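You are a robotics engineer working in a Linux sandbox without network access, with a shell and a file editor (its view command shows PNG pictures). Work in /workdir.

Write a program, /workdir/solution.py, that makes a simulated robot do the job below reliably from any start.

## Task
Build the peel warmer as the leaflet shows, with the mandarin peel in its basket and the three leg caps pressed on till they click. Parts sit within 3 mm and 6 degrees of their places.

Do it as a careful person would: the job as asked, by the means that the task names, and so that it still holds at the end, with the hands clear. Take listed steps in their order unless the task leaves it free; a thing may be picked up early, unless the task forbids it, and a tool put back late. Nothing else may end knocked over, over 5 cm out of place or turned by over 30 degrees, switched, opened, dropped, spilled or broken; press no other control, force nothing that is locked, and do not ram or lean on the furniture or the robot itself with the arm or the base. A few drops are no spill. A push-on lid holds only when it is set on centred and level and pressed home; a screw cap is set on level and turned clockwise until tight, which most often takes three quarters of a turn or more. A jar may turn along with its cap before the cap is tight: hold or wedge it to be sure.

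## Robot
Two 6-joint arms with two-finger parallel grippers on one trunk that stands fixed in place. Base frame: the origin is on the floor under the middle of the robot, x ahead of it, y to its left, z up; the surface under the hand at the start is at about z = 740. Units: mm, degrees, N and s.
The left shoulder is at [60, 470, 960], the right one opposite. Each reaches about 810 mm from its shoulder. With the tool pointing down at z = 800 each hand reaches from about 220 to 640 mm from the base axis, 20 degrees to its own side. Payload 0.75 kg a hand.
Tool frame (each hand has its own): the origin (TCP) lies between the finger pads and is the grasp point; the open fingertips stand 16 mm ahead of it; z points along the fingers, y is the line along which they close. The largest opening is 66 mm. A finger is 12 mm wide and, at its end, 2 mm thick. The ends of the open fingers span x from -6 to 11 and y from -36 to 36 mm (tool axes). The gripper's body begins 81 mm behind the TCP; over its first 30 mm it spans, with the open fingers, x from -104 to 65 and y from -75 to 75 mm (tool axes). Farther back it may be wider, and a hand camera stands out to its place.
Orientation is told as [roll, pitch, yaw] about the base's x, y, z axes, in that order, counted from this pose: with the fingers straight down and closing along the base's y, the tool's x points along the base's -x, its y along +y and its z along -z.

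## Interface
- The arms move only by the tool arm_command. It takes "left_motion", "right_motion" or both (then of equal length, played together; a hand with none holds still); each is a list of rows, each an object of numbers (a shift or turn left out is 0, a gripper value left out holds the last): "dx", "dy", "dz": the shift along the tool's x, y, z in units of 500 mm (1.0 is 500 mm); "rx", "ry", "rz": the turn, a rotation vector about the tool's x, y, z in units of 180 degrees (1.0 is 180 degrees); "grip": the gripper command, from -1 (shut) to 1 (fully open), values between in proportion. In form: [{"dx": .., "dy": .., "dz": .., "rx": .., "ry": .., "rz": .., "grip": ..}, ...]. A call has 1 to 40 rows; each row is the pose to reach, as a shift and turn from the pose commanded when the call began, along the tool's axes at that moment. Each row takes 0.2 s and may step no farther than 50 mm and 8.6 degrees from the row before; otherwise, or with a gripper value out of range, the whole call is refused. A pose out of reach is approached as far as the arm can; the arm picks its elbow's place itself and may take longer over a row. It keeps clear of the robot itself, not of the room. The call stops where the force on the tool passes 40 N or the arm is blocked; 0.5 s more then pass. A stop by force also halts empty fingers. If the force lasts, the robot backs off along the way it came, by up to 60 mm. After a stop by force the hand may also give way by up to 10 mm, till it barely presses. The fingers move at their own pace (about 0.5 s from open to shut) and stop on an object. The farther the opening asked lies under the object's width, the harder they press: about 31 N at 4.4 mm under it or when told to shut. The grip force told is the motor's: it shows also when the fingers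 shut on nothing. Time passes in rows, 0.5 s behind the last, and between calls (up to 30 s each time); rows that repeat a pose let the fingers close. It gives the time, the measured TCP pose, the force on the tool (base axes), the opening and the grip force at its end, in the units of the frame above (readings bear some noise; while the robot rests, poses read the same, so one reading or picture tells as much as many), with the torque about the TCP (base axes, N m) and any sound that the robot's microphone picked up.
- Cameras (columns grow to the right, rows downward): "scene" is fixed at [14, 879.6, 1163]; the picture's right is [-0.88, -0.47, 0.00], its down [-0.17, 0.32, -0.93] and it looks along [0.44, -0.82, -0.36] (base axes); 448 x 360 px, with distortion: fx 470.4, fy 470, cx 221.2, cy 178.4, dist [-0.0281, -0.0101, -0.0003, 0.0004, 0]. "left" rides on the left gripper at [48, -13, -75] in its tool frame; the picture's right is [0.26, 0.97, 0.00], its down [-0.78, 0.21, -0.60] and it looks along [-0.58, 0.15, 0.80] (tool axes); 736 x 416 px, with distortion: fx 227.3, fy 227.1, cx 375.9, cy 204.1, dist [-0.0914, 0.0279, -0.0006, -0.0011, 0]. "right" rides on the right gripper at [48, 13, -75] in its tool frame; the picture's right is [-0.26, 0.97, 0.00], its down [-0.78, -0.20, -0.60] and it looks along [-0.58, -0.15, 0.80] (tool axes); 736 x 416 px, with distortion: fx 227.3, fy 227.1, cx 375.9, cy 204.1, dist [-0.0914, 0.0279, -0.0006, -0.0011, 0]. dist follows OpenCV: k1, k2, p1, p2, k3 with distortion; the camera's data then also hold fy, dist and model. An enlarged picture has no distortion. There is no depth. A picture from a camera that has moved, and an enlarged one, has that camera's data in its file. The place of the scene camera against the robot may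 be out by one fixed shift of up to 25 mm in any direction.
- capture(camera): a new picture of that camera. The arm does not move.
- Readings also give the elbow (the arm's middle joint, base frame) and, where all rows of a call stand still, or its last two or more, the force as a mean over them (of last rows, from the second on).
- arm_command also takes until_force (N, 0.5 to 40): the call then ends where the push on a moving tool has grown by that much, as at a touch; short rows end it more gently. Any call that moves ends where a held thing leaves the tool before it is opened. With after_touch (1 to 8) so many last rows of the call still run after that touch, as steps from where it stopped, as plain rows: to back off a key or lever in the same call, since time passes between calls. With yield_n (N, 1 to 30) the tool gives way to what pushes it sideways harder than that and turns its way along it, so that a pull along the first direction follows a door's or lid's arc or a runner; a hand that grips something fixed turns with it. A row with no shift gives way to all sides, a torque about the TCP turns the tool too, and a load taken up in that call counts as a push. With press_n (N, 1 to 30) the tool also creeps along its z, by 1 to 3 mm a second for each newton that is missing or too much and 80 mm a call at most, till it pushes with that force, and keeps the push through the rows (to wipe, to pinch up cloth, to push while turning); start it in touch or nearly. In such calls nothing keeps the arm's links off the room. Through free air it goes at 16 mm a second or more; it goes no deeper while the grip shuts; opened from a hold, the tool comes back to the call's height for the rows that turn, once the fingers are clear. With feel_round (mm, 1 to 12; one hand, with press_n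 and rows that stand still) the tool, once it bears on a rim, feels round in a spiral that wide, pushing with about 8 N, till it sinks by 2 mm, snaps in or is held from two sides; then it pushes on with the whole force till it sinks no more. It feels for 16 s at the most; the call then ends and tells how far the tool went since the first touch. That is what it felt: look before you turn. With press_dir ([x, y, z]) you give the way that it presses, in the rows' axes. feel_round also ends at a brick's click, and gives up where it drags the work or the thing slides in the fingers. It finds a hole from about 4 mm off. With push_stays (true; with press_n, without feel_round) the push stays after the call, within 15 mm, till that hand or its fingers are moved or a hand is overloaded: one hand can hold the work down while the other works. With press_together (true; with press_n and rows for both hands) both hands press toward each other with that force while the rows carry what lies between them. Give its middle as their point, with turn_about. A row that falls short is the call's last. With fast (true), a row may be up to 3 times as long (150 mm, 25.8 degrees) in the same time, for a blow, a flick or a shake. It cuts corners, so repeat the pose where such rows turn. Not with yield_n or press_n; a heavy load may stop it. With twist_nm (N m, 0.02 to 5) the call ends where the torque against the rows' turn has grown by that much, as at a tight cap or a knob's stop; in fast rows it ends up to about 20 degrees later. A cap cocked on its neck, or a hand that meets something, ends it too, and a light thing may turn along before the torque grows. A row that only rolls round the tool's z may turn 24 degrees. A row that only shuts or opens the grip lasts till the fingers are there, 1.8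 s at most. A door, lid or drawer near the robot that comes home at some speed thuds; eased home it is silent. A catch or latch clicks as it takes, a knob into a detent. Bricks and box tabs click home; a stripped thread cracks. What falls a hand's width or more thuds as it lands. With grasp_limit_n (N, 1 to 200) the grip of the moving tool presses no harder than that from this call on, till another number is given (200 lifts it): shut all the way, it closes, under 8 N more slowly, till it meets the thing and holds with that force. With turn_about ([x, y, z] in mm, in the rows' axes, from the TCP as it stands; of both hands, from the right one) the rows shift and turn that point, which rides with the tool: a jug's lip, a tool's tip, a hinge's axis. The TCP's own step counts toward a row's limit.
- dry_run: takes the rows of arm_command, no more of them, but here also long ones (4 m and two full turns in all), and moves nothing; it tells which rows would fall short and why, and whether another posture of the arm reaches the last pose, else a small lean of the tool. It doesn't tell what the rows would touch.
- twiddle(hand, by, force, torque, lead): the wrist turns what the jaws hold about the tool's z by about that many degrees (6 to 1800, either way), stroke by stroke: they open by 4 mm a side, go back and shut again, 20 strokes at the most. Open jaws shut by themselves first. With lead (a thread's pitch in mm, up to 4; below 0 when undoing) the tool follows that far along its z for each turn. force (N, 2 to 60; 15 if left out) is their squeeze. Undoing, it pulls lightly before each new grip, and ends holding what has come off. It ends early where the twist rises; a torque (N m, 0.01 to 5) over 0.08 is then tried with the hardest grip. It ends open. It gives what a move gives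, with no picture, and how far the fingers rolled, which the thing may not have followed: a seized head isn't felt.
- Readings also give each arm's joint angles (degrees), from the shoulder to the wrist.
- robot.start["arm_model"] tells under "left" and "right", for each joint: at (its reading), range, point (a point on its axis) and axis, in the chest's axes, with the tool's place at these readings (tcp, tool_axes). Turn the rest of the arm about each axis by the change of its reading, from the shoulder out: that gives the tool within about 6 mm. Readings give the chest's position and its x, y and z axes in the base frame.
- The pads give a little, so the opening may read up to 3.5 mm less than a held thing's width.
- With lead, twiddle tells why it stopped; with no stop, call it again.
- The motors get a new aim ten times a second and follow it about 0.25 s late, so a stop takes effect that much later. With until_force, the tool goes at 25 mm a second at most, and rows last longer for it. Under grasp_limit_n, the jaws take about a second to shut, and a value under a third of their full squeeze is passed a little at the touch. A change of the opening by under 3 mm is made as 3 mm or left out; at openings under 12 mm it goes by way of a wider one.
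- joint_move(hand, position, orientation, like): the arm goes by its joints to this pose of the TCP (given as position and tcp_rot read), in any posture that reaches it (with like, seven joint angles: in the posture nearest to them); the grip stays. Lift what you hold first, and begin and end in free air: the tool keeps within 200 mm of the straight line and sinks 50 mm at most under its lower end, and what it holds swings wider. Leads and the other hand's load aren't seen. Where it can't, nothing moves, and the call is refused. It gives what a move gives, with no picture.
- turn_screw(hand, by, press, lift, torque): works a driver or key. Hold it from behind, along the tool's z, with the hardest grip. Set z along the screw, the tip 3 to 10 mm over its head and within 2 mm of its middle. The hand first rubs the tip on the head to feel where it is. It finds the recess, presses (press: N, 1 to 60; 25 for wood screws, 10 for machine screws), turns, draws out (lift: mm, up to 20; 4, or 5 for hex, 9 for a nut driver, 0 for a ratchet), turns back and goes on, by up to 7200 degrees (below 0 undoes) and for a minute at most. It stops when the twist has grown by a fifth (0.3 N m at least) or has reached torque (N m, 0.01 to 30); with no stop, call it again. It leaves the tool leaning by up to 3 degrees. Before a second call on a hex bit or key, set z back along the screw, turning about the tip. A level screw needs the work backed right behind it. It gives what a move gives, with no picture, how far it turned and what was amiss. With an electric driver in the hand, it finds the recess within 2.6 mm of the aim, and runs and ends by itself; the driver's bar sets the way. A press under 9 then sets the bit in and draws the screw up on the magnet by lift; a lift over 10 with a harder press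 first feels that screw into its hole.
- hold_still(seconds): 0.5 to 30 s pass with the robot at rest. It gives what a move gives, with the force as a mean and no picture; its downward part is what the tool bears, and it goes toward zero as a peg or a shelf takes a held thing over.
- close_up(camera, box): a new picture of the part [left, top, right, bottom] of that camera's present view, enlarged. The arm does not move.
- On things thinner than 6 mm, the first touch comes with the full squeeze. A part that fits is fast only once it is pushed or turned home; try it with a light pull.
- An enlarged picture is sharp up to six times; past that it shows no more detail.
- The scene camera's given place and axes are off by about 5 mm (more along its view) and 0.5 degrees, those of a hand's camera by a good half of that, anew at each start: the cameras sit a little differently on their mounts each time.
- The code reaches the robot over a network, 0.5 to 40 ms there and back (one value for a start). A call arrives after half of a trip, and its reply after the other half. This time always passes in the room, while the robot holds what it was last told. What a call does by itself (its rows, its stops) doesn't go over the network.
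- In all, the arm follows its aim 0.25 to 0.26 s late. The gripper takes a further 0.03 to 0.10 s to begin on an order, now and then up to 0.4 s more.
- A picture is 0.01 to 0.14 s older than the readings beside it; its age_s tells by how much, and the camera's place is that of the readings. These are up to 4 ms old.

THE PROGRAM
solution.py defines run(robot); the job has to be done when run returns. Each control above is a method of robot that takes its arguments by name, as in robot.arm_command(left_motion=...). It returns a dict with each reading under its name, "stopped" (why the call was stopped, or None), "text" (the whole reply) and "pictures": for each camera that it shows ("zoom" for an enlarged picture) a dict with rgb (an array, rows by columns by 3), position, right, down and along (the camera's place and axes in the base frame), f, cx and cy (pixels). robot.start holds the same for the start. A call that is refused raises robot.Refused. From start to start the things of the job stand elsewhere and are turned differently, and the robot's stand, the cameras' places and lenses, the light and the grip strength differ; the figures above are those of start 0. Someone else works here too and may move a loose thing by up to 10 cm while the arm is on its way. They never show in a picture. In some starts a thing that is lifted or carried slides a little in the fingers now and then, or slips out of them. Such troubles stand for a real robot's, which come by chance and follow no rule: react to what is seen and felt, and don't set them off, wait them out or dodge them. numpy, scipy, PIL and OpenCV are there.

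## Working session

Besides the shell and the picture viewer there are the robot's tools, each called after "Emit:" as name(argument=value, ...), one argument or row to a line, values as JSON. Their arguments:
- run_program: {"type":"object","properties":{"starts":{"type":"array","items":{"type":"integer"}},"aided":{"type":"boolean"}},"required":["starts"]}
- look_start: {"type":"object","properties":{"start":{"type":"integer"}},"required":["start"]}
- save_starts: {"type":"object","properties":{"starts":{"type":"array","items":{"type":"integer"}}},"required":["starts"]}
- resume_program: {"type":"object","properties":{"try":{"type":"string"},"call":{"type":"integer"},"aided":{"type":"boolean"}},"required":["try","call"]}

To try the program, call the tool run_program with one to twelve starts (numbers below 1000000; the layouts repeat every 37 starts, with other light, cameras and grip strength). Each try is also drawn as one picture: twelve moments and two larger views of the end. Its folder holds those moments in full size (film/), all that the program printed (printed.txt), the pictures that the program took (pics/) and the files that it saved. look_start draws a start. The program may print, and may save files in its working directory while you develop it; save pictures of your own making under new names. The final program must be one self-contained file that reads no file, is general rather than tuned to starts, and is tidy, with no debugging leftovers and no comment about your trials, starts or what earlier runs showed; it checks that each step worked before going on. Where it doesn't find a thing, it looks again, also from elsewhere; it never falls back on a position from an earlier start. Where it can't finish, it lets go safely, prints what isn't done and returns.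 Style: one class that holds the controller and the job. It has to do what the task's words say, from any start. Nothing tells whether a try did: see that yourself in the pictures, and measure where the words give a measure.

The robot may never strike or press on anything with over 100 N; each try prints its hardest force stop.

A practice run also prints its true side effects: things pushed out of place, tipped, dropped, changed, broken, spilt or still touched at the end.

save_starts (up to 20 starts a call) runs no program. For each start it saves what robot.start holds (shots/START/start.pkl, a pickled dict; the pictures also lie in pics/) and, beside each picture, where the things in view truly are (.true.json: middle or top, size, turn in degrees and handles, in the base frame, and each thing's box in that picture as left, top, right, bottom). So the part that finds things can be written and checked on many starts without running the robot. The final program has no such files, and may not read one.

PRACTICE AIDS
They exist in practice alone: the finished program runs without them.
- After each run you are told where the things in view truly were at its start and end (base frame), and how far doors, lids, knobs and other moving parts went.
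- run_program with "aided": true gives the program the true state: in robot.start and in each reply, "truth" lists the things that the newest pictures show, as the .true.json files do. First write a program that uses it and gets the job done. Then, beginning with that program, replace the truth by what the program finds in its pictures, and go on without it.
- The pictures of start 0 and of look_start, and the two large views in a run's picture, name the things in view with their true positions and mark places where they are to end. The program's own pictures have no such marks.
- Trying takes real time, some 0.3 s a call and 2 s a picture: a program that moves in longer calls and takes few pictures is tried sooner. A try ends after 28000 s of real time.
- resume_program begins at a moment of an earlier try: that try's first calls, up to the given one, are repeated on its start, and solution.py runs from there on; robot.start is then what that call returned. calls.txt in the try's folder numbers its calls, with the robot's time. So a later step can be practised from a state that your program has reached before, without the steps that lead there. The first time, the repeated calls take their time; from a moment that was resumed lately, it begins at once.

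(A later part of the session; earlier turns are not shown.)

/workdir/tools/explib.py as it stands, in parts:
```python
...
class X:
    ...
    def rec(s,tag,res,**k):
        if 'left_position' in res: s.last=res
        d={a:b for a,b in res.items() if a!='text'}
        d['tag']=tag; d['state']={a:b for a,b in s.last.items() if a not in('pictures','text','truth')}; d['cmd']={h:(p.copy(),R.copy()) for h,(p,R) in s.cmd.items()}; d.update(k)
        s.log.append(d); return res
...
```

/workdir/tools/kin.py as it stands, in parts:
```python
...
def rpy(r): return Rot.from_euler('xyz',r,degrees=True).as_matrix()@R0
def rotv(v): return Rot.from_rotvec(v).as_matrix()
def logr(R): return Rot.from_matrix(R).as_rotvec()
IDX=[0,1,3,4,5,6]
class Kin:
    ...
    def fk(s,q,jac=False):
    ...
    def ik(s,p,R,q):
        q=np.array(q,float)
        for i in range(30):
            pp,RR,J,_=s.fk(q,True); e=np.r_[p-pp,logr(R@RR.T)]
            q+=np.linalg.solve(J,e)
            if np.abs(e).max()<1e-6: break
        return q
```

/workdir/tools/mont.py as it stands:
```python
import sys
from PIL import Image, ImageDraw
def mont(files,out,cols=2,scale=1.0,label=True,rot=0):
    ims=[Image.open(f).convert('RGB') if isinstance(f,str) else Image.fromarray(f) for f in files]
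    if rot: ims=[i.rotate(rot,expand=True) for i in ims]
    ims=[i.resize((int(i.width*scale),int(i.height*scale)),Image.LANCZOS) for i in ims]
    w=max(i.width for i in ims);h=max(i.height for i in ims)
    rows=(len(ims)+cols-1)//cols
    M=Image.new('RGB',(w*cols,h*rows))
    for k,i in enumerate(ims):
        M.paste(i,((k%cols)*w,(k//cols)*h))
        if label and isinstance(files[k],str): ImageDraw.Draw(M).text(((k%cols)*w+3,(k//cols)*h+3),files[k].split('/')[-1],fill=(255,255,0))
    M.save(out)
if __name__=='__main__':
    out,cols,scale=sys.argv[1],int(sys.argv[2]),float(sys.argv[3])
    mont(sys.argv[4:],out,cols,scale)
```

Emit:
run_program(
  starts=[0,22],
  aided=true,
)

```text
start 0: the program ran to its end; ended at 215 s after 321 calls; force stops 0; side effects: none; picture: runs/007_start0/film.png
truly, at the start (base frame, mm): peel warmer base middle [476.0, 67.0, 755.0], turned -89.0 degrees; tealight holder middle [297.0, 232.0, 754.0], turned 115.0 degrees; tealight middle [298.0, 316.0, 756.0], turned 105.0 degrees; glass chimney middle [344.0, 449.0, 774.0], turned 126.0 degrees; brass leg middle [415.0, 215.0, 807.0], turned -90.0 degrees; brass leg middle [480.0, 215.0, 807.0], turned -90.0 degrees; brass leg middle [545.0, 215.0, 807.0], turned -90.0 degrees; pot ring middle [489.0, 375.0, 759.0], turned -90.0 degrees; copper pot middle [510.0, -108.0, 776.0], turned -90.0 degrees; steeping basket middle [565.0, -232.0, 772.0], turned 107.0 degrees; mandarin peel middle [404.0, -107.0, 758.0], turned 103.0 degrees; copper lid middle [447.0, -229.0, 764.0], turned -87.0 degrees; leg cap middle [361.0, -260.0, 757.0], turned 146.0 degrees; leg cap middle [440.0, -305.0, 757.0], turned 78.0 degrees; leg cap middle [317.0, -156.0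, 757.0], turned -54.0 degrees; peel warmer parts board middle [435.0, -200.0, 744.0], turned -90.0 degrees
truly, at the end (base frame, mm): peel warmer base middle [476.0, 67.0, 755.0], turned -89.0 degrees; tealight holder middle [297.0, 232.0, 754.0], turned 115.0 degrees; tealight middle [298.0, 316.0, 756.0], turned 105.0 degrees; glass chimney middle [344.0, 449.0, 774.0], turned 126.0 degrees; brass leg middle [415.0, 215.0, 807.0], turned -90.0 degrees; brass leg middle [480.0, 215.0, 807.0], turned -90.0 degrees; brass leg middle [545.0, 215.0, 807.0], turned -90.0 degrees; pot ring middle [489.0, 375.0, 759.0], turned -90.0 degrees; copper pot middle [510.0, -108.0, 776.0], turned -90.0 degrees; steeping basket middle [565.0, -232.0, 772.0], turned 107.0 degrees; mandarin peel middle [404.0, -107.0, 758.0], turned 103.0 degrees; copper lid middle [447.0, -229.0, 764.0], turned -87.0 degrees; leg cap middle [361.0, -260.0, 757.0], turned 146.0 degrees; leg cap middle [440.0, -305.0, 757.0], turned 78.0 degrees; leg cap middle [317.0, -156.0, 757.0], turned -54.0 degrees; peel warmer parts board middle [435.0, 330.0, 753.0], turned -90.0 degrees
4.7 p=[397.6  22.8 929.3] rpy=[-10.3 -29.6  45.5] err=[-1.  -1.3  1.1] rerr=[-0.2 -0.1  0. ] F=[-4.7 -7.7 -0.9] w=66.0 q=[61.4, 34.6, 0.0, 69.3, -22.6, 52.3, 28.8] None
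small t=186.2 p=[386.8  23.6 920.8] rpy=[-10.4 -28.8  45.6] err=[ 0.2 -0.5 -7.4] rerr=[-0.8  0.4  0.1] F=[ 5.1 10.3 -0.6] w=66.0 q=[62.5, 34.7, 0.0, 70.8, -23.3, 52.0, 30.4] None
small t=187.6 p=[386.1  34.3 929.8] rpy=[-10.3 -29.7  45.6] err=[-0.5 -1.8  1.6] rerr=[-0.1 -0.1  0.1] F=[ -5.1 -10.8  -1.4] w=66.0 q=[63.2, 35.6, 0.0, 67.6, -23.2, 53.5, 30.4] None
small t=189.1 p=[385.2  24.9 917. ] rpy=[-10.6 -28.5  45.7] err=[ -1.4   0.8 -11.2] rerr=[-1.1  0.5  0.1] F=[ 5.3 11.9 -0.5] w=66.0 q=[62.7, 35.2, 0.0, 70.6, -23.3, 52.2, 30.5] None
rot t=190.5 p=[385.7  22.7 925.3] rpy=[-14.3 -29.2  45.6] err=[-0.9 -1.4 -2.9] rerr=[-0.4  0.2  0.1] F=[-2.8 -7.7 -2.4] w=66.0 q=[64.0, 35.2, 0.0, 69.6, -27.8, 55.0, 34.2] None
rot t=191.9 p=[386.   24.  917.4] rpy=[-10.7 -28.7  45.6] err=[ -0.6  -0.1 -10.8] rerr=[-1.   0.3 -0.1] F=[ 6.3 11.7 -1.3] w=66.0 q=[62.7, 35.0, 0.0, 70.9, -23.6, 51.8, 30.8] None
rot t=193.4 p=[384.1  23.7 930.4] rpy=[-10.  -25.7  45.1] err=[-2.5 -0.4  2.2] rerr=[-0.2 -0.1  0.4] F=[ -6.  -10.2  -2.2] w=66.0 q=[62.4, 35.6, 0.0, 66.2, -20.3, 58.0, 27.4] None
rot t=194.8 p=[386.9  23.2 917.3] rpy=[-10.4 -28.5  45.5] err=[  0.3  -0.9 -10.9] rerr=[-1.   0.6 -0. ] F=[ 5.9 11.8 -0.5] w=66.0 q=[62.5, 35.0, 0.0, 70.8, -23.1, 52.0, 30.3] None
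rot t=196.3 p=[386.8  23.  917.6] rpy=[ -8.4 -29.1  41.1] err=[  0.2  -1.1 -10.6] rerr=[-1.2  0.6 -0. ] F=[ 2.4  3.5 -3.1] w=66.0 q=[62.5, 35.0, 0.0, 70.8, -23.1, 52.1, 34.2] None
rot t=197.7 p=[387.   22.5 917.8] rpy=[-10.6 -28.4  45.5] err=[  0.4  -1.6 -10.4] rerr=[-1.2  0.6 -0.1] F=[ 2.3  6.1 -0.8] w=66.0 q=[62.5, 34.9, 0.0, 70.8, -23.3, 52.2, 30.4] None
hold t=203.3 p=[386.9  22.9 919.3] rpy=[-10.5 -28.6  45.5] err=[ 0.3 -1.2 -8.9] rerr=[-1.   0.5 -0.1] F=[ 3.   4.9 -1.6] w=66.0 q=[62.5, 34.8, 0.0, 70.8, -23.2, 52.2, 30.4] None
big t=205.6 p=[437.8 -33.6 909.3] rpy=[  8.7 -31.9  53.7] err=[ 0.7  0.7 -6.4] rerr=[-0.3  0.4  0. ] F=[ 6.6  7.4 -2. ] w=66.0 q=[44.5, 29.6, 0.0, 82.9, 21.6, 39.2, -25.2] None
big t=208.4 p=[465.5  -9.2 902.9] rpy=[-11.4 -28.8 107.7] err=[-3.   0.9  1.7] rerr=[ 0.1  0.2 -0. ] F=[-9.3 -8.3 -0.7] w=66.0 q=[42.1, 41.5, 0.0, 62.2, 25.0, 55.5, -73.2] None
big t=211.5 p=[408.4   8.3 901.2] rpy=[ -8.4 -27.9  58.3] err=[ -0.1   1.1 -10.3] rerr=[-0.7  0.3  0.2] F=[ 6.2  8.2 -2.6] w=66.0 q=[56.4, 33.5, 0.0, 76.2, -11.1, 42.7, 6.4] None

start 22: the program ran to its end; ended at 206 s after 321 calls; force stops 0; side effects: none; picture: runs/007_start22/film.png
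truly, at the start (base frame, mm): peel warmer base middle [476.0, 3.0, 755.0], turned -90.0 degrees; tealight holder middle [327.0, 430.0, 754.0], turned -78.0 degrees; tealight middle [294.0, 180.0, 755.0], turned -55.0 degrees; glass chimney middle [343.0, 336.0, 774.0], turned -90.0 degrees; brass leg middle [423.0, 166.0, 807.0], turned -90.0 degrees; brass leg middle [488.0, 166.0, 807.0], turned -90.0 degrees; brass leg middle [553.0, 166.0, 807.0], turned -90.0 degrees; pot ring middle [498.0, 326.0, 759.0], turned -90.0 degrees; copper pot middle [510.0, -158.0, 776.0], turned -90.0 degrees; steeping basket middle [616.0, -326.0, 764.0], turned -37.0 degrees; mandarin peel middle [359.0, -402.0, 758.0], turned 21.0 degrees; copper lid middle [407.0, -230.0, 764.0], turned -90.0 degrees; leg cap middle [436.0, -357.0, 757.0], turned 83.0 degrees; leg cap middle [354.0, -99.0, 757.0], turned 41.0 degrees; leg cap middle [291.0, -250.0, 757.0], turned -123.0 degrees; peel warmer parts board middle [443.0, 281.0, 753.0], turned -90.0 degrees
truly, at the end (base frame, mm): peel warmer base middle [476.0, 3.0, 755.0], turned -90.0 degrees; tealight holder middle [327.0, 430.0, 754.0], turned -78.0 degrees; glass chimney middle [343.0, 336.0, 774.0], turned -90.0 degrees; brass leg middle [423.0, 166.0, 807.0], turned -90.0 degrees; brass leg middle [488.0, 166.0, 807.0], turned -90.0 degrees; brass leg middle [553.0, 166.0, 807.0], turned -90.0 degrees; pot ring middle [498.0, 326.0, 759.0], turned -90.0 degrees; copper pot middle [510.0, -158.0, 776.0], turned -90.0 degrees; steeping basket middle [616.0, -326.0, 764.0], turned -37.0 degrees; mandarin peel middle [359.0, -402.0, 758.0], turned 21.0 degrees; copper lid middle [407.0, -230.0, 764.0], turned -90.0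 degrees; leg cap middle [436.0, -357.0, 757.0], turned 83.0 degrees; leg cap middle [354.0, -99.0, 757.0], turned 41.0 degrees; leg cap middle [291.0, -250.0, 757.0], turned -123.0 degrees; peel warmer parts board middle [443.0, 281.0, 753.0], turned -90.0 degrees; peel warmer parts board middle [435.0, -250.0, 744.0], turned -90.0 degrees
 None
small t=178.1 p=[465.  -81.5 938.2] rpy=[ -8.  -21.9  94.8] err=[-0.9 -1.1  0.4] rerr=[-0.4 -0.1 -0.1] F=[-6.8 -6.1 -1.6] w=66.0 q=[39.2, 30.2, 0.0, 72.8, 15.4, 58.6, -60.0] None
small t=179.4 p=[455.1 -81.5 926.4] rpy=[ -7.  -21.3  94.7] err=[  1.2  -1.1 -11.4] rerr=[-1.   0.8  0.2] F=[ 9.4  7.6 -0.6] w=66.0 q=[39.9, 30.0, 0.0, 75.2, 15.4, 57.4, -59.8] None
small t=180.8 p=[453.1 -69.6 937.8] rpy=[ -7.8 -22.   94.9] err=[-0.8 -1.2  0. ] rerr=[-0.3  0.1  0.1] F=[-6.8 -5.5 -0.5] w=66.0 q=[41.0, 30.0, 0.0, 73.2, 15.0, 57.9, -58.3] None
small t=182.1 p=[454.2 -80.5 926.7] rpy=[ -6.9 -21.3  94.5] err=[  0.3  -0.1 -11.1] rerr=[-1.   0.9  0. ] F=[8.9 8.  0. ] w=66.0 q=[40.1, 30.0, 0.0, 75.2, 15.3, 57.5, -59.5] None
rot t=183.4 p=[455.1 -80.4 926.6] rpy=[-10.7 -21.7  94.5] err=[  1.2  -0.  -11.2] rerr=[-0.7  1.1  0.1] F=[ 9.4  7.  -0.6] w=66.0 q=[40.8, 28.1, 0.0, 78.9, 13.4, 52.0, -58.0] None
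rot t=184.8 p=[452.5 -80.9 938.3] rpy=[ -8.1 -22.3  95. ] err=[-1.4 -0.5  0.5] rerr=[ 0.1 -0.1  0.1] F=[-7.3 -5.6 -0.9] w=66.0 q=[40.1, 28.2, 0.0, 76.2, 15.7, 56.8, -59.9] None
rot t=186.1 p=[453.1 -81.4 938.1] rpy=[ -7.7 -18.3  94.6] err=[-0.8 -1.   0.3] rerr=[-0.   0.   0.3] F=[-7.6 -6.5 -2.1] w=66.0 q=[41.1, 29.7, 0.0, 72.9, 11.2, 60.6, -56.3] None
rot t=187.5 p=[454.1 -79.3 931.2] rpy=[ -7.2 -21.7  94.7] err=[ 0.2  1.1 -6.6] rerr=[-0.6  0.6  0.1] F=[ 6.1  4.8 -0.4] w=66.0 q=[40.1, 29.6, 0.0, 75.1, 15.5, 57.5, -59.6] None
rot t=188.8 p=[453.9 -79.5 929.6] rpy=[ -5.8 -22.1  90.8] err=[-0.   0.9 -8.2] rerr=[-0.7  0.5  0.4] F=[ 6.6  4.9 -0.4] w=66.0 q=[40.1, 29.6, 0.0, 75.4, 15.5, 57.1, -56.1] None
rot t=190.2 p=[453.7 -79.2 929.9] rpy=[ -7.2 -21.8  94.6] err=[-0.2  1.2 -7.9] rerr=[-0.5  0.7  0. ] F=[6.3 5.2 1. ] w=66.0 q=[40.1, 29.6, 0.0, 75.4, 15.7, 57.1, -59.6] None
hold t=195.8 p=[453.5 -79.8 930.3] rpy=[ -7.2 -21.9  94.5] err=[-0.4  0.6 -7.5] rerr=[-0.4  0.7 -0.1] F=[ 6.   4.1 -0.6] w=66.0 q=[40.0, 29.5, 0.0, 75.5, 15.7, 57.1, -59.6] None
big t=198.9 p=[440.4 -13.3 904.1] rpy=[ -4.9 -17.5  39.1] err=[ 0.2 -0.9  0.4] rerr=[-0.   0.1  0.3] F=[ -7.  -10.2  -1.4] w=66.0 q=[53.2, 41.7, 0.0, 57.9, -9.9, 64.9, 17.8] None
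big t=200.7 p=[436.9 -28.9 897.2] rpy=[ -5.6 -18.1  54.8] err=[ -0.3   0.2 -13. ] rerr=[-1.4  0.8 -0.2] F=[ 8.1 10.5 -0.8] w=66.0 q=[51.0, 36.8, 0.0, 68.3, -5.3, 56.6, -0.7] None
big t=203.0 p=[387.2 -69.3 934.1] rpy=[  8.8 -30.4  19.3] err=[ 1.5 -0.7 -7.9] rerr=[-1.   0.5 -0.1] F=[ 5.5  7.4 -1.6] w=66.0 q=[54.3, 17.0, 0.0, 97.7, -15.8, 36.2, 42.9] None
```

```bash
cd /workdir; cat > scratch/an1.py <<'E'
import sys,pickle; sys.path.insert(0,'tools')
from kin import *
np.set_printoptions(precision=2,suppress=True,linewidth=200)
for s in (0,22):
  st=pickle.load(open(f'shots/{s}/start.pkl','rb'))
  L=pickle.load(open(f'runs/007_start{s}/log.pkl','rb'))
  for h in('left','right'):
    K=Kin(st,h);prev=None;E=[];D=[];FT=[];JJ=[];Q=[]
    for d in L:
        if d['tag']!='go' or d['hand']!=h: continue
        q=np.radians(np.array(d[h+'_joint angles'])[IDX])
        p,R=np.array(d[h+'_position']),rpy(d[h+'_tcp_rot'])
        qi=K.ik(p,R,q); qc=K.ik(*d['cmd'][h],q)
        J=K.fk(qi,True)[2].copy(); J[:3]/=1000
        if prev is not None: E.append(qc-qi);D.append(qi-prev);FT.append(np.r_[d[h+'_ft_force'],d[h+'_torque']]);JJ.append(J);Q.append(qi-q)
        prev=qi
    E=np.degrees(E);D=np.degrees(D);FT=np.array(FT)
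    print(s,h,'ik-q mean',np.degrees(Q).mean(0),'sd',np.degrees(Q).std(0))
    T=np.array([J.T@f for J,f in zip(JJ,FT)])
    for j in range(6):
        up=D[:,j]>0.25;dn=D[:,j]<-0.25
        A=np.c_[np.radians(E),np.ones(len(E))]; c=np.linalg.lstsq(A,T[:,j],rcond=None)[0]
        print('  j',j,'up %.2f+-%.2f dn %.2f+-%.2f'%(E[up,j].mean(),E[up,j].std(),E[dn,j].mean(),E[dn,j].std()),'tau up %.2f dn %.2f'%(T[up,j].mean(),T[dn,j].mean()),c.round(0),(T[:,j]-A@c).std().round(2))
E
python3 scratch/an1.py
```

```text
0 left ik-q mean [ 0.01  0.01  0.01 -0.   -0.04 -0.  ] sd [0.03 0.04 0.07 0.05 0.04 0.05]
  j 0 up 0.08+-0.09 dn -0.04+-0.08 tau up -0.15 dn 0.07 [-27.  12.   1.  -3.   4. -20.   0.] 0.38
  j 1 up 0.22+-0.29 dn -1.45+-0.32 tau up 0.89 dn 0.07 [ -81.   -3.  -82. -105.  -82.  -34.    0.] 0.7
  j 2 up 0.55+-0.32 dn -0.13+-0.46 tau up -2.37 dn 2.40 [-147.  132.  -90. -171. -143.  -45.    1.] 1.17
  j 3 up 0.08+-0.19 dn -0.08+-0.14 tau up -0.02 dn -0.03 [16.  1.  4. 10.  4.  1. -0.] 0.11
  j 4 up -0.12+-0.32 dn -0.45+-0.22 tau up 1.48 dn -1.85 [ -72.  116.  -37. -120. -104.  -26.    1.] 0.75
  j 5 up 0.19+-0.11 dn -0.16+-0.19 tau up -0.01 dn -0.01 [ 2. -1. -3. -5. -4. -2. -0.] 0.02
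0 right ik-q mean [-0.    0.01  0.02 -0.   -0.01  0.01] sd [0.04 0.05 0.08 0.06 0.07 0.07]
  j 0 up 0.04+-0.08 dn -0.08+-0.12 tau up -0.17 dn 0.17 [-134.  -16.   -8. -117.    1.  -70.   -0.] 0.64
  j 1 up 0.49+-0.11 dn -1.17+-0.29 tau up 1.04 dn 0.15 [ -81.  -44. -141.  -34.  -24.    8.   -0.] 0.51
  j 2 up 0.32+-0.22 dn -0.58+-0.16 tau up -2.38 dn 2.98 [ -56.   62. -279.  -26. -155.   12.   -0.] 0.83
  j 3 up 0.05+-0.23 dn -0.11+-0.25 tau up 0.03 dn -0.03 [ 21.  -3. -14.  25. -14.  21.  -0.] 0.13
  j 4 up 0.08+-0.14 dn -0.27+-0.26 tau up 1.65 dn -1.58 [ -40.   71. -152.  -32.  -84.    6.   -0.] 0.49
  j 5 up 0.17+-0.20 dn -0.00+-0.26 tau up 0.02 dn -0.01 [-3.  1.  4. -3.  5.  0.  0.] 0.03
22 left ik-q mean [ 0.01 -0.05  0.03 -0.02  0.    0.01] sd [0.04 0.05 0.07 0.06 0.06 0.06]
  j 0 up 0.05+-0.07 dn -0.13+-0.10 tau up -0.22 dn 0.07 [-88.  -0. -15. -59. -25. -10.   0.] 0.45
  j 1 up 0.22+-0.21 dn -1.30+-0.34 tau up 1.19 dn -0.01 [ -51.  -27. -153.  -11. -101.   25.    0.] 0.7
  j 2 up 0.62+-0.32 dn -0.35+-0.36 tau up -2.61 dn 3.07 [-142.  103. -246.  -24. -242.   63.    1.] 1.15
  j 3 up 0.29+-0.22 dn 0.09+-0.20 tau up -0.02 dn -0.01 [-10.   0.   8.  10.  11.  14.  -0.] 0.12
  j 4 up 0.03+-0.26 dn -0.43+-0.28 tau up 1.71 dn -1.70 [ -60.  102. -131.    0. -155.   35.    1.] 0.77
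  j 5 up 0.11+-0.20 dn -0.14+-0.18 tau up 0.01 dn -0.02 [ 5. -1. -0. -5.  1. -3.  0.] 0.03
22 right ik-q mean [ 0.02  0.01 -0.03 -0.01  0.02  0.02] sd [0.03 0.04 0.07 0.05 0.08 0.07]
  j 0 up 0.07+-0.07 dn -0.07+-0.08 tau up -0.08 dn 0.03 [-13.   7.  16. -23.  -9. -32.   0.] 0.39
  j 1 up 0.25+-0.15 dn -1.31+-0.49 tau up 0.97 dn 0.24 [   0.  -39. -161.  -28. -103.  -25.    0.] 0.66
  j 2 up 0.51+-0.37 dn -0.31+-0.25 tau up -2.25 dn 2.75 [ -97.   72. -301.  -52. -294.   -3.    1.] 1.12
  j 3 up 0.25+-0.34 dn 0.03+-0.16 tau up 0.03 dn 0.01 [ 3. -1. -0.  0.  6.  0.  0.] 0.12
  j 4 up 0.01+-0.30 dn -0.35+-0.33 tau up 1.54 dn -1.54 [ -68.   75. -173.  -31. -184.  -12.    1.] 0.71
  j 5 up 0.13+-0.19 dn -0.22+-0.31 tau up 0.02 dn -0.02 [ 5. -1. -1. -2. -0.  0. -0.] 0.03
```

```bash
cd /workdir; cat > scratch/an2.py <<'E'
import sys,pickle; sys.path.insert(0,'tools')
from kin import *
from scipy.optimize import least_squares
np.set_printoptions(precision=2,suppress=True,linewidth=200)
for s in (0,22):
  st=pickle.load(open(f'shots/{s}/start.pkl','rb'))
  L=pickle.load(open(f'runs/007_start{s}/log.pkl','rb'))
  for h in('left','right'):
    K=Kin(st,h);prev=None;rec=[]
    p0,Rs=np.array(st[h+'_position']),rpy(st[h+'_tcp_rot'])
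    for d in L:
        if d['tag']!='go' or d['hand']!=h: continue
        q=np.radians(np.array(d[h+'_joint angles'])[IDX])
        p,R=np.array(d[h+'_position']),rpy(d[h+'_tcp_rot'])
        qi=K.ik(p,R,q)
        J=K.fk(qi,True)[2].copy()
        if prev is not None: rec.append((qi,qi-prev,d['cmd'][h],p,R,np.linalg.inv(J),np.r_[d[h+'_ft_force'],d[h+'_torque']],J))
        prev=qi
    D=np.degrees([r[1] for r in rec])
    def EE(x):
        Rt=rotv(np.radians(x[3:]))@Rs; pt=p0+x[:3]; E=[]
        for qi,_,(pc,Rc),p,R,Ji,ft,J in rec:
            Rc2=Rt@Rs.T@Rc; pc2=pt+Rt@Rs.T@(pc-p0)
            E.append(Ji@np.r_[pc2-p,logr(Rc2@R.T)])
        return np.degrees(E)
    def res(x):
        E=EE(x);o=[]
        for j in range(6):
            for m in(D[:,j]>0.4,D[:,j]<-0.4): o.append(E[m,j]-E[m,j].mean())
        return np.concatenate(o+[x[:3]*0.01])
    x=least_squares(res,np.zeros(6),loss='soft_l1',f_scale=0.1).x; E=EE(x)
    print(s,h,'offset',x,'start rot',st[h+'_tcp_rot'])
    for j in range(6):
        up=D[:,j]>0.4;dn=D[:,j]<-0.4
        print('  j',j,'up %.2f+-%.2f dn %.2f+-%.2f'%(E[up,j].mean(),E[up,j].std(),E[dn,j].mean(),E[dn,j].std()))
    pickle.dump((E,D,rec),open(f'scratch/E_{s}_{h}.pkl','wb'))
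E
python3 scratch/an2.py; python3 -c "import matplotlib; print(matplotlib.__version__)"
```

```text
0 left offset [ 0.68 -0.75  9.16 -0.6  -0.94 -0.06] start rot [0.6, 0.6, -0.2]
  j 0 up 0.14+-0.09 dn 0.01+-0.07
  j 1 up -0.27+-0.13 dn -2.11+-0.25
  j 2 up -0.49+-0.22 dn -1.38+-0.24
  j 3 up -0.05+-0.19 dn -0.34+-0.14
  j 4 up 0.57+-0.20 dn 0.13+-0.18
  j 5 up 0.25+-0.13 dn -0.09+-0.19
0 right offset [-9.95  8.16  5.48  0.59 -0.49  1.52] start rot [-0.8, 0.5, 0.2]
  j 0 up 1.55+-0.08 dn 1.43+-0.11
  j 1 up 0.12+-0.10 dn -1.59+-0.31
  j 2 up -0.02+-0.20 dn -1.05+-0.17
  j 3 up 0.00+-0.14 dn -0.23+-0.24
  j 4 up 0.17+-0.14 dn -0.22+-0.23
  j 5 up 0.15+-0.19 dn -0.00+-0.25
22 left offset [-0.32 -4.28  7.17 -0.51 -1.02 -0.71] start rot [0.7, 0.7, -0.1]
  j 0 up 0.64+-0.06 dn 0.45+-0.08
  j 1 up -0.13+-0.15 dn -1.76+-0.36
  j 2 up -0.21+-0.33 dn -1.40+-0.29
  j 3 up -0.02+-0.17 dn -0.31+-0.16
  j 4 up 0.35+-0.24 dn -0.17+-0.31
  j 5 up 0.06+-0.22 dn -0.17+-0.16
22 right offset [ 3.76 -2.04 -0.22  0.15 -0.16 -0.57] start rot [-0.6, 0.6, 0.2]
  j 0 up -0.53+-0.08 dn -0.65+-0.09
  j 1 up 0.50+-0.14 dn -1.06+-0.50
  j 2 up 0.15+-0.35 dn -0.79+-0.26
  j 3 up 0.22+-0.36 dn -0.01+-0.14
  j 4 up 0.01+-0.27 dn -0.41+-0.33
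  j 5 up 0.14+-0.17 dn -0.23+-0.32Traceback (most recent call last):
  File "<string>", line 1, in <module>
    import matplotlib; print(matplotlib.__version__)
    ^^^^^^^^^^^^^^^^^
ModuleNotFoundError: No module named 'matplotlib'
```

```bash
cd /workdir; python3 - <<'E'
import sys,pickle; sys.path.insert(0,'tools')
from kin import *
np.set_printoptions(precision=2,suppress=True,linewidth=220,formatter={'float':lambda v:'%6.2f'%v})
s=22;h='right'
st=pickle.load(open(f'shots/{s}/start.pkl','rb'))
L=pickle.load(open(f'runs/007_start{s}/log.pkl','rb'))
K=Kin(st,h);prev=None;n=0
for d in L:
    if d['tag'] not in('go','hold') or d['hand']!=h: continue
    q=np.radians(np.array(d[h+'_joint angles'])[IDX])
    p,R=np.array(d[h+'_position']),rpy(d[h+'_tcp_rot'])
    qi=K.ik(p,R,q); qc=K.ik(*d['cmd'][h],q)
    if prev is not None: print('dqc',np.degrees(qc-prev),'E',np.degrees(qc-qi),'q',np.degrees(q).round().astype(int))
    prev=qc;n+=1
    if n>34: break
E
```

```text
dqc [ 20.71  47.07 -54.92   6.87  -7.86 -58.69] E [  0.08   0.25  -0.34   0.21  -0.01  -0.22] q [ 45  36  59   7  70 -34]
dqc [ 19.25 -10.08  27.35 -39.92 -19.76 103.66] E [  0.05  -0.29   0.17   0.06  -0.23   0.38] q [ 64  27  86 -33  50  69]
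dqc [ -4.15   1.04   0.50   3.70  -6.25 -30.32] E [  0.02   0.48   0.16   0.22  -0.12  -0.19] q [ 60  27  86 -30  44  39]
dqc [  0.00  -0.90  -0.97   0.93   1.64  -1.29] E [ -0.05  -0.51  -0.25   0.22   0.04  -0.23] q [ 60  27  86 -29  45  38]
dqc [ -0.00   0.90   0.97  -0.93  -1.64   1.29] E [  0.02   0.38   0.35   0.04  -0.24   0.08] q [ 60  27  86 -29  44  38]
dqc [ -1.26   1.10  -1.87   0.96   0.12  -2.01] E [  0.08   0.39  -0.48   0.18  -0.12  -0.23] q [ 58  28  85 -29  44  37]
dqc [  1.26  -1.10   1.87  -0.96  -0.12   2.01] E [  0.15  -0.76   0.39  -0.01  -0.26   0.14] q [ 60  28  86 -29  44  38]
dqc [  0.73   1.87  -3.19   0.34   1.48  -0.08] E [  0.06   0.34  -0.42   0.29   0.13  -0.02] q [ 60  29  84 -29  45  38]
dqc [ -0.73  -1.87   3.19  -0.34  -1.48   0.08] E [ -0.19  -1.29   0.23   0.18  -0.23  -0.25] q [ 60  29  86 -30  44  39]
dqc [  1.51   1.26  -1.60  -4.65   3.63   4.41] E [ -0.02  -0.03  -0.32   0.23  -0.10  -0.14] q [ 61  29  85 -34  47  43]
dqc [ -1.51  -1.26   1.60   4.65  -3.63  -4.41] E [ -0.03  -1.32   0.80   0.08  -0.66   0.04] q [ 60  29  86 -29  44  38]
dqc [ -0.46   1.58  -4.10   4.59   5.27  -4.41] E [ -0.02   0.32  -0.37  -0.02   0.03   0.14] q [ 59  29  83 -25  49  34]
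dqc [  0.46  -1.58   4.10  -4.59  -5.27   4.41] E [  0.13  -1.25   0.56  -0.02  -0.54   0.04] q [ 60  29  86 -29  44  38]
dqc [ -0.00  -0.00  -0.00   0.00  -0.00   4.00] E [ -0.01  -1.21   0.41   0.39  -0.41  -0.22] q [ 60  29  86 -30  44  43]
dqc [  0.00   0.00   0.00  -0.00   0.00  -4.00] E [  0.01  -1.21   0.36   0.40  -0.37  -0.47] q [ 60  29  86 -30  44  39]
dqc [ -0.00   0.00  -0.00   0.00   0.00  -0.00] E [ -0.01  -1.05   0.35   0.34  -0.51  -0.39] q [ 60  28  86 -30  44  39]
dqc [ -5.87  10.55 -33.08  22.15  33.21 -10.25] E [ -0.07   0.03   0.10   0.18  -0.28  -0.23] q [54 38 53 -7 77 29]
dqc [-11.96  -5.43  10.65  18.18 -10.21 -44.42] E [ -0.01  -1.34   0.30   0.19  -0.00  -0.10] q [ 42  34  64  11  67 -16]
dqc [ -1.62  -4.02  14.79   6.09 -14.02  -4.12] E [ -0.10  -1.23   0.24   0.45  -0.06  -0.23] q [ 40  30  78  17  53 -20]
dqc [ 10.98  13.68 -26.51 -22.45  19.52  44.57] E [ -0.07   0.33  -0.44   0.04   0.15   0.13] q [51 42 53 -5 72 24]
dqc [  0.00  -0.20  -1.94   0.06   2.13  -0.21] E [ -0.06   0.15  -0.82   0.07   0.38  -0.12] q [51 42 51 -5 74 24]
dqc [ -0.00   0.20   1.94  -0.06  -2.13   0.21] E [ -0.03   0.32   0.02  -0.06  -0.04   0.15] q [51 42 52 -5 72 24]
dqc [ -0.97   2.26  -4.13   0.29   1.78  -1.19] E [ -0.00   0.34  -0.56   0.20   0.20  -0.14] q [50 44 49 -5 74 23]
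dqc [  0.97  -2.26   4.13  -0.29  -1.78   1.19] E [  0.02  -1.66   0.53  -0.03  -0.22   0.14] q [51 44 52 -5 72 24]
dqc [  0.78   2.84  -5.21  -0.12   2.43   0.57] E [  0.07   0.45  -0.65   0.03   0.25   0.16] q [52 44 48 -6 74 25]
dqc [ -0.78  -2.84   5.21   0.12  -2.43  -0.57] E [ -0.11  -1.76   0.75   0.13  -0.41  -0.22] q [51 44 52 -6 72 25]
dqc [  1.33   1.70  -3.06  -4.02   3.24   2.26] E [ -0.03  -0.07  -0.15   0.02  -0.06   0.07] q [ 53  44  49 -10  75  27]
dqc [ -1.33  -1.70   3.06   4.02  -3.24  -2.26] E [ -0.10  -1.76   1.69   0.34  -1.33  -0.18] q [51 44 51 -6 73 24]
dqc [ -0.56   3.84  -7.65   1.86   7.41  -1.29] E [ -0.18  -0.05   0.28   0.53  -0.28  -0.38] q [51 46 44 -4 80 23]
dqc [  0.56  -3.84   7.65  -1.86  -7.41   1.29] E [  0.09  -2.03   1.35   0.08  -1.16   0.12] q [51 44 51 -5 73 24]
dqc [ -0.00  -0.00  -0.00   0.00  -0.00   4.00] E [  0.04  -1.65   0.67   0.29  -0.37  -0.00] q [51 44 52 -6 72 28]
dqc [  0.00   0.00   0.00  -0.00   0.00  -4.00] E [  0.03  -1.66   0.81   0.13  -0.79  -0.17] q [51 44 52 -6 73 24]
dqc [ -0.00   0.00  -0.00   0.00   0.00  -0.00] E [  0.00  -1.56   0.87   0.12  -0.72  -0.18] q [51 44 51 -5 73 24]
dqc [ -6.12 -25.17  46.64  15.39 -40.42 -43.03] E [ -0.22  -0.96   0.01   1.41   0.08  -1.48] q [ 45  18  99   9  32 -17]
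```

```bash
mkdir -p /workdir/src; cd /workdir; cat > src/a_geom.py <<'E'
from types import SimpleNamespace as Record

import cv2
import numpy as np
from scipy.spatial.transform import Rotation

EX, EY, EZ = np.eye(3)


def unit(v):
    v = np.asarray(v, float)
    return v / np.maximum(np.linalg.norm(v, axis=-1, keepdims=True), 1e-9)


def turn(vector):
    """Rotation matrix of a rotation vector (radians)."""
    return cv2.Rodrigues(np.asarray(vector, float))[0]


def turn_vector(matrix):
    return Rotation.from_matrix(matrix).as_rotvec()


def swing(a, b):
    """The shortest rotation that takes direction a to direction b."""
    axis = np.cross(unit(a), unit(b))
    if np.linalg.norm(axis) < 1e-9:
        axis = 1e-9 * np.cross(a, [0.3, 0.5, 0.8])
    return turn(axis / np.linalg.norm(axis) * np.radians(angle(a, b)))


def angle(a, b):
    return np.degrees(np.arccos(np.clip(unit(a) @ unit(b), -1, 1)))


def pose(position=(0, 0, 0), rotation=np.eye(3)):
    result = np.eye(4)
    result[:3, :3], result[:3, 3] = rotation, position
    return result


def inverse(frame):
    return pose(-frame[:3, :3].T @ frame[:3, 3], frame[:3, :3].T)


def apply(frame, points):
    return np.asarray(points, float) @ frame[:3, :3].T + frame[:3, 3]


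def shifted(frame, shift):
    return pose(frame[:3, 3] + shift, frame[:3, :3])


def nudged(frame, twist):
    """A frame shifted by twist[:3] and turned about its origin by twist[3:]."""
    return pose(frame[:3, 3] + twist[:3], turn(twist[3:]) @ frame[:3, :3])


def twist_to(start, goal):
    return np.r_[goal[:3, 3] - start[:3, 3], turn_vector(goal[:3, :3] @ start[:3, :3].T)]


def about_z(degrees):
    return turn(EZ * np.radians(degrees))
E
cat > src/b_vis.py <<'E'


def shape(*lathes):
    """A solid made of lathes: each is a list of axis places and a closed, anticlockwise
    (radius, height) outline. A third number in a corner weighs its edge in pictures."""
    faces, corners = [], []
    for places, outline in lathes:
        points = np.array([p[:2] for p in outline], float)
        ahead = np.roll(points, -1, axis=0)
        normal = unit((ahead - points)[:, ::-1] * [1, -1])
        for place in places:
            for k, corner in enumerate(outline):
                if points[k, 0] > 0 or ahead[k, 0] > 0:
                    faces.append([*place, *points[k], *ahead[k], *normal[k]])
                if points[k, 0] > 0:
                    weight = corner[2] if len(corner) > 2 else 0.0
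                    corners.append([*place, *points[k], *normal[k - 1], *normal[k], weight])
    faces = np.array(faces)
    radius = (np.hypot(faces[:, 0], faces[:, 1]) + faces[:, 2]).max()
    return Record(faces=faces, corners=np.array(corners), radius=radius, height=faces[:, 3].max())


def hidden_by_solid(solid, frame, points, eye):
    """Which points a solid hides from the eye: rays against the cones of its faces."""
    local = inverse(frame)
    points, eye = apply(local, points), apply(local, eye)
    length = np.linalg.norm(eye - points, axis=1)[:, None]
    ray = (eye - points) / length
    ox, oy, r0, z0, r1, z1 = solid.faces.T[:6]
    dr, dz = r1 - r0, z1 - z0
    x, y, z = points[:, :1] - ox, points[:, 1:2] - oy, points[:, 2:] - z0
    vx, vy, vz = ray[:, :1], ray[:, 1:2], ray[:, 2:]
    edge = r0 * dz + z * dr
    a = (vx * vx + vy * vy) * dz * dz - (vz * dr) ** 2 + 1e-12
    b = (x * vx + y * vy) * dz * dz - edge * vz * dr
    c = (x * x + y * y) * dz * dz - edge * edge
    root = np.sqrt(np.maximum(b * b - a * c, 0))
    hidden = np.zeros(len(points), bool)
    for t in ((-b - root) / a, (-b + root) / a):
        u, w = np.hypot(x + t * vx, y + t * vy) - r0, z + t * vz
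        along = (u * dr + w * dz) / (dr * dr + dz * dz)
        on_face = (np.abs(u * dz - w * dr) < 1e-3 * np.hypot(dr, dz)) & (along >= 0) & (along <= 1)
        hidden |= (on_face & (t > 0.8) & (t < length)).any(axis=1)
    return hidden


def hidden_by_hull(planes, points, eye):
    """Which points a convex body (rows of n.x + d <= 0) hides from the eye."""
    start = points @ planes[:, :3].T + planes[:, 3]
    slope = (eye - points) @ planes[:, :3].T + 1e-12
    t = -start / slope
    enter = np.where(slope < 0, t, 0).max(axis=1)
    return np.maximum(enter, 0) < np.minimum(np.where(slope > 0, t, 1).min(axis=1), 1)


def outline(solid, frame, eye, spacing, clear=False):
    """Points, tangents and weights along the edges that a solid shows to the eye,
    in the solid's frame. Nothing of a clear solid hides its own edges."""
    local_eye = apply(inverse(frame), eye)
    points, tangents, weights = [], [], []
    for ox, oy, r, z, ar, az, br, bz, crease in solid.corners:
        phi = np.linspace(0, 2 * np.pi, max(12, int(2 * np.pi * r / spacing)), endpoint=False)
        out = np.c_[np.cos(phi), np.sin(phi), 0 * phi]
        ring = out * r + [ox, oy, z]
        sight = local_eye - ring
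        radial = (sight * out).sum(axis=1)
        first, second = ar * radial + az * sight[:, 2] > 0, br * radial + bz * sight[:, 2] > 0
        convex = ar * bz - az * br > 0
        weight = np.where(first != second, float(convex), crease * (first | clear))
        points.append(ring)
        tangents.append(np.c_[-out[:, 1], out[:, 0], 0 * phi])
        weights.append(weight)
    for ox, oy, r0, z0, r1, z1, nr, nz in solid.faces[solid.faces[:, 6] > 0.05]:
        x, y, z = local_eye - [ox, oy, z0]
        cosine = (r0 - nz * z / nr) / max(np.hypot(x, y), 1e-6)
        count = int(round(np.hypot(r1 - r0, z1 - z0) / spacing))
        if abs(cosine) < 1 and count:
            for phi in np.arctan2(y, x) + np.arccos(cosine) * np.array([-1, 1]):
                out = np.array([np.cos(phi), np.sin(phi), 0])
                step = out * (r1 - r0) + EZ * (z1 - z0)
                points.append(out * r0 + [ox, oy, z0] + (np.arange(count)[:, None] + 0.5) / count * step)
                tangents.append(np.tile(unit(step), (count, 1)))
                weights.append(np.ones(count))
    points, tangents, weights = (np.concatenate(x) for x in (points, tangents, weights))
    keep = weights > 0
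    if not clear:
        keep[keep] = ~hidden_by_solid(solid, np.eye(4), points[keep], local_eye)
    return points[keep], tangents[keep], weights[keep]


def project(view, points):
    """Pixels and depths of points in a view."""
    local = (np.asarray(points, float) - view.frame[:3, 3]) @ view.frame[:3, :3]
    depth = np.maximum(local[..., 2:], 1.0)
    return local[..., :2] / depth * view.f + view.centre, local[..., 2]


def inside(view, pixels, margin=3):
    size = np.array(view.rgb.shape[1::-1])
    return ((pixels > margin) & (pixels < size - 1 - margin)).all(axis=-1)


def visible_edges(view, solid, frame, spacing, others=(), clear=False):
    """The outline of a solid, less what lies outside the view or behind other things."""
    eye = view.frame[:3, 3]
    points, tangents, weights = outline(solid, frame, eye, spacing, clear)
    world = apply(frame, points)
    pixels, depth = project(view, world)
    keep = inside(view, pixels) & (depth > 20)
    for planes in view.fingers:
        keep &= ~hidden_by_hull(planes, world, eye)
    for other, other_frame in others:
        if keep.any():
            keep[keep] = ~hidden_by_solid(other, other_frame, world[keep], eye)
    return points[keep], tangents[keep], weights[keep]


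def sample(image, pixels):
    pixels = pixels.astype(np.float32)
    return cv2.remap(image, pixels[..., 0], pixels[..., 1], cv2.INTER_LINEAR, borderMode=cv2.BORDER_REPLICATE)


def edge_normals(view, world, tangents):
    pixels = project(view, world)[0]
    along = unit(project(view, world + 0.1 * tangents)[0] - pixels)
    return pixels, along[:, ::-1] * [1, -1]


def edge_peaks(view, pixels, normals, reach):
    """Offsets and strengths (0 to 1) of the colour steps on each point's normal."""
    offsets = np.arange(-reach - 2, reach + 3.0)
    line = pixels[:, None] + offsets[:, None] * normals[:, None]
    along = (normals[:, ::-1] * [1, -1])[:, None]
    strips = [sample(view.tone, line + k * along) for k in (-2, -1, 0, 1, 2)]
    profile = np.mean(strips, axis=0)
    step = np.linalg.norm(profile[:, 2:] - profile[:, :-2], axis=2)
    sideways = np.linalg.norm(strips[3] + strips[4] - strips[0] - strips[1], axis=2)[:, 2:-2] / 3
    before, here, after = step[:, :-2], step[:, 1:-1], step[:, 2:]
    peak = (here > before) & (here >= after)
    exact = offsets[2:-2] + 0.5 * (before - after) / np.minimum(before - 2 * here + after, -1e-9) * peak
    return exact, peak * here ** 2 / (here ** 2 + view.noise ** 2 + 9 * sideways ** 2) * (here > 0.5 * view.noise)


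def twist_rows(view, world, origin, normals):
    """How far each point's picture moves along its normal with a twist about the origin."""
    pixels, depth = project(view, world)
    rays = (pixels - view.centre) / view.f
    pull = np.c_[normals, -(normals * rays).sum(axis=1)] @ view.frame[:3, :3].T * (view.f / depth)[:, None]
    return np.c_[pull, np.cross(world - origin, pull)]


def refine(views, solid, frame, slack, others=(), clear=False, blur=(5, 3, 2, 1.3, 1.0)):
    """Fit a solid's pose to the edges in some views. Slack holds the spread (mm, degrees) that the
    starting pose is trusted to. Gives the pose, the share of edges found and the fit's information."""
    start, prior = frame, np.diag(1 / np.repeat([slack[0], np.radians(slack[1])], 3) ** 2)
    found, information, count = 0.0, prior, 0
    for sigma in blur:
        tracks = []
        for view in views:
            scale = view.f / np.linalg.norm(frame[:3, 3] - view.frame[:3, 3])
            points, tangents, weights = visible_edges(view, solid, frame, 5 / scale, others, clear)
            if len(points) > 12:
                pixels, normals = edge_normals(view, apply(frame, points), tangents @ frame[:3, :3].T)
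                tracks.append((view, points, weights, pixels, normals,
                               *edge_peaks(view, pixels, normals, int(2.5 * sigma + 2))))
        if not tracks:
            return Record(frame=start, found=0.0, information=prior, count=0)
        for _ in range(4):
            information, gradient, hits, count = prior.copy(), prior @ twist_to(frame, start), 0.0, 0.0
            for view, points, weights, pixels, normals, offsets, strength in tracks:
                world = apply(frame, points)
                gaps = offsets - ((project(view, world)[0] - pixels) * normals).sum(axis=1)[:, None]
                match = strength * np.exp(-0.5 * (gaps / sigma) ** 2)
                total = match.sum(axis=1)
                trust = weights * total / (total + 0.25)
                rows = twist_rows(view, world, frame[:3, 3], normals)
                information += rows.T @ (rows * trust[:, None]) / (4 * sigma) ** 2
                gradient += rows.T @ (trust * (match * gaps).sum(axis=1) / (total + 1e-9)) / (4 * sigma) ** 2
                hits += weights @ match.max(axis=1)
                count += weights.sum()
            frame = nudged(frame, np.linalg.solve(information, gradient))
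            found = hits / count
    return Record(frame=frame, found=found, information=information, count=count)


def make_view(picture, frame, fingers=()):
    """A picture without distortion, ready for edge search."""
    rgb = np.ascontiguousarray(picture["rgb"])
    if "dist" in picture:
        lens = np.array([[picture["f"], 0, picture["cx"]], [0, picture["fy"], picture["cy"]], [0, 0, 1]])
        plain = lens.copy()
        plain[1, 1] = picture["f"]
        rgb = cv2.undistort(rgb, lens, np.asarray(picture["dist"]), None, plain)
    tone = cv2.GaussianBlur(np.log(rgb.astype(np.float32) + 25), (0, 0), 0.8)
    grain = np.median(np.linalg.norm(tone[::4, 2::4] - tone[::4, :-2:4], axis=2))
    return Record(rgb=rgb, tone=tone, noise=max(0.025, 2.0 * grain), frame=frame, f=picture["f"],
                  centre=np.array([picture["cx"], picture["cy"]]), fingers=fingers)


def edge_maps(view, shrink, spread):
    """For eight directions, how well an edge with that normal lies near each pixel of a shrunk view."""
    tone = cv2.GaussianBlur(view.tone, (0, 0), 0.4 * shrink) if shrink > 1 else view.tone
    gx, gy = (cv2.Sobel(tone, cv2.CV_32F, *d, scale=0.25 * max(1, 0.6 * shrink)) for d in ((1, 0), (0, 1)))
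    size = (tone.shape[1] // shrink, tone.shape[0] // shrink)
    xx, xy, yy = (cv2.resize(m.sum(axis=2)[:size[1] * shrink, :size[0] * shrink], size, interpolation=cv2.INTER_AREA)
                  for m in (gx * gx, gx * gy, gy * gy))
    power = xx + yy + 1e-9
    maps = []
    for phi in np.arange(8) * np.pi / 8:
        across = (xx * np.cos(phi) ** 2 + 2 * xy * np.cos(phi) * np.sin(phi) + yy * np.sin(phi) ** 2) / power
        match = (across ** 6 * power / (power + (2 * view.noise) ** 2)).astype(np.float32)
        maps.append(cv2.GaussianBlur(match, (0, 0), spread))
    maps = np.array(maps)
    return maps - 0.7 * maps.mean(axis=0)


def search(view, solid, frames, reach, others=(), clear=False, keep=4):
    """Slide each trial pose across the view by up to reach (mm) and give the best few places."""
    eye = view.frame[:3, 3]
    distance = np.linalg.norm(frames[0][:3, 3] - eye)
    shrink = int(np.clip(round(view.f / distance * solid.radius / 45), 1, 4))
    maps = edge_maps(view, shrink, 1.0)
    cell = shrink * distance / view.f
    half = int(reach / cell) + 1
    padded = np.pad(maps, ((0, 0), (half, half), (half, half)))
    results = []
    for frame in frames:
        points, tangents, weights = visible_edges(view, solid, frame, 3 * cell, others, clear)
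        if len(points) < 12:
            continue
        pixels, normals = edge_normals(view, apply(frame, points), tangents @ frame[:3, :3].T)
        bins = np.round(np.arctan2(normals[:, 1], normals[:, 0]) * 8 / np.pi).astype(int) % 8
        cells = np.minimum(((pixels + 0.5) / shrink).astype(int), np.array(maps.shape[:0:-1]) - 1)
        score = np.zeros((2 * half + 1, 2 * half + 1), np.float32)
        for (u, v), k, weight in zip(cells, bins, weights):
            score += weight * padded[k, v:v + 2 * half + 1, u:u + 2 * half + 1]
        v, u = np.unravel_index(score.argmax(), score.shape)
        middle = apply(frame, EZ * solid.height / 2)
        pixel = project(view, middle)[0] + shrink * np.array([u - half, v - half])
        ray = view.frame[:3, :3] @ np.r_[(pixel - view.centre) / view.f, 1]
        results.append((score.max() / (weights.sum() + 10), shifted(frame, eye + ray * project(view, middle)[1] - middle)))
    return [frame for _, frame in sorted(results, key=lambda r: -r[0])[:keep]]
E
cat > tools/dev.py <<'E'
import sys,pickle,time,glob,os
sys.path.insert(0,'/workdir/tools')
from mont import mont
for f in ('a_geom','b_vis','c_shapes'):
    if os.path.exists(f'/workdir/src/{f}.py'): exec(open(f'/workdir/src/{f}.py').read())
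np.set_printoptions(precision=2,suppress=True,linewidth=200)
def camframe(p):
    return pose(p['position'],Rotation.from_matrix(np.array([p['right'],p['down'],p['along']]).T).as_matrix())
def draw(view,items,scale=1,others=()):
    im=cv2.resize(view.rgb,None,fx=scale,fy=scale,interpolation=cv2.INTER_CUBIC)
    for it in items:
        s,T=it[:2]; col=it[2] if len(it)>2 else (0,255,0)
        sc=view.f/np.linalg.norm(T[:3,3]-view.frame[:3,3])
        P,_,w=visible_edges(view,s,T,5/sc/scale,others,len(it)>3 and it[3])
        for (u,v),k in zip((project(view,apply(T,P))[0]+.5)*scale-.5,w):
            cv2.circle(im,(int(u*16),int(v*16)),10,col if k==1 else (255,255,0),-1,cv2.LINE_AA,4)
    return im
E
cat > scratch/f1.py <<'E'
exec(open('/workdir/tools/dev.py').read())
tri=lambda r:[(r*np.cos(a),r*np.sin(a)) for a in np.radians([0,120,240])]
B=shape(([(0,0)],[(0,0),(80,0),(80,10),(78,12),(0,12)]),
        (tri(62),[(4.7,12),(12,12),(11,30,.5),(6.5,30,.5),(4.7,28,.5)]),
        ([(0,0)],[(0,12),(3.5,12,.5),(3.5,16),(2,18),(0,18)]))
L=pickle.load(open('runs/007_start0/log.pkl','rb'))
ims=[]
for d in [d for d in L if d['tag']=='cal_z'][::14][:6]:
    p=d['pictures']['zoom']; v=make_view(p,camframe(p))
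    t=time.time()
    T=pose([476,67,740],about_z(1)); eye=v.frame[:3,3]
    c=search(v,B,[shifted(T,(T[:3,3]-eye)*k) for k in(-.06,-.03,0,.03,.06)],30,keep=2); t1=time.time()-t
    r=max((refine([v],B,x,(20,10),blur=(8,5,3,2,1.3,1)) for x in c),key=lambda r:r.found)
    print(r.found,r.count,twist_to(T,r.frame)*[1,1,1,57.3,57.3,57.3],v.noise,t1,time.time()-t)
    ims.append(draw(v,[(B,r.frame)]))
mont(ims,'scratch/a.png',2)
E
python3 scratch/f1.py
```

```text
0.6466119644945034 379.0 [  2.76 -12.99   7.43  -3.45   1.09   2.6 ] 0.036443956 0.04880714416503906 0.12267112731933594
0.6662349595992134 361.0 [ -5.88 -19.58  -0.14  -4.1    1.19   1.53] 0.03595245 0.04192805290222168 0.11197876930236816
0.6484274659038022 395.5 [  5.35 -17.13   7.7   -3.79  -0.13   2.67] 0.030556235 0.041558027267456055 0.11144447326660156
0.7327245671539445 390.5 [ -2.66 -20.09   1.5   -4.47   0.43   1.24] 0.030251889 0.046761512756347656 0.1303255558013916
0.6401833403086555 387.5 [13.06 20.82 13.9  -1.04 -4.49  3.49] 0.03789465 0.0478518009185791 0.13584542274475098
0.6666643123506781 366.5 [11.25  4.51 -9.44 -3.13 -4.61  1.98] 0.03772039 0.0490725040435791 0.12873172760009766
```

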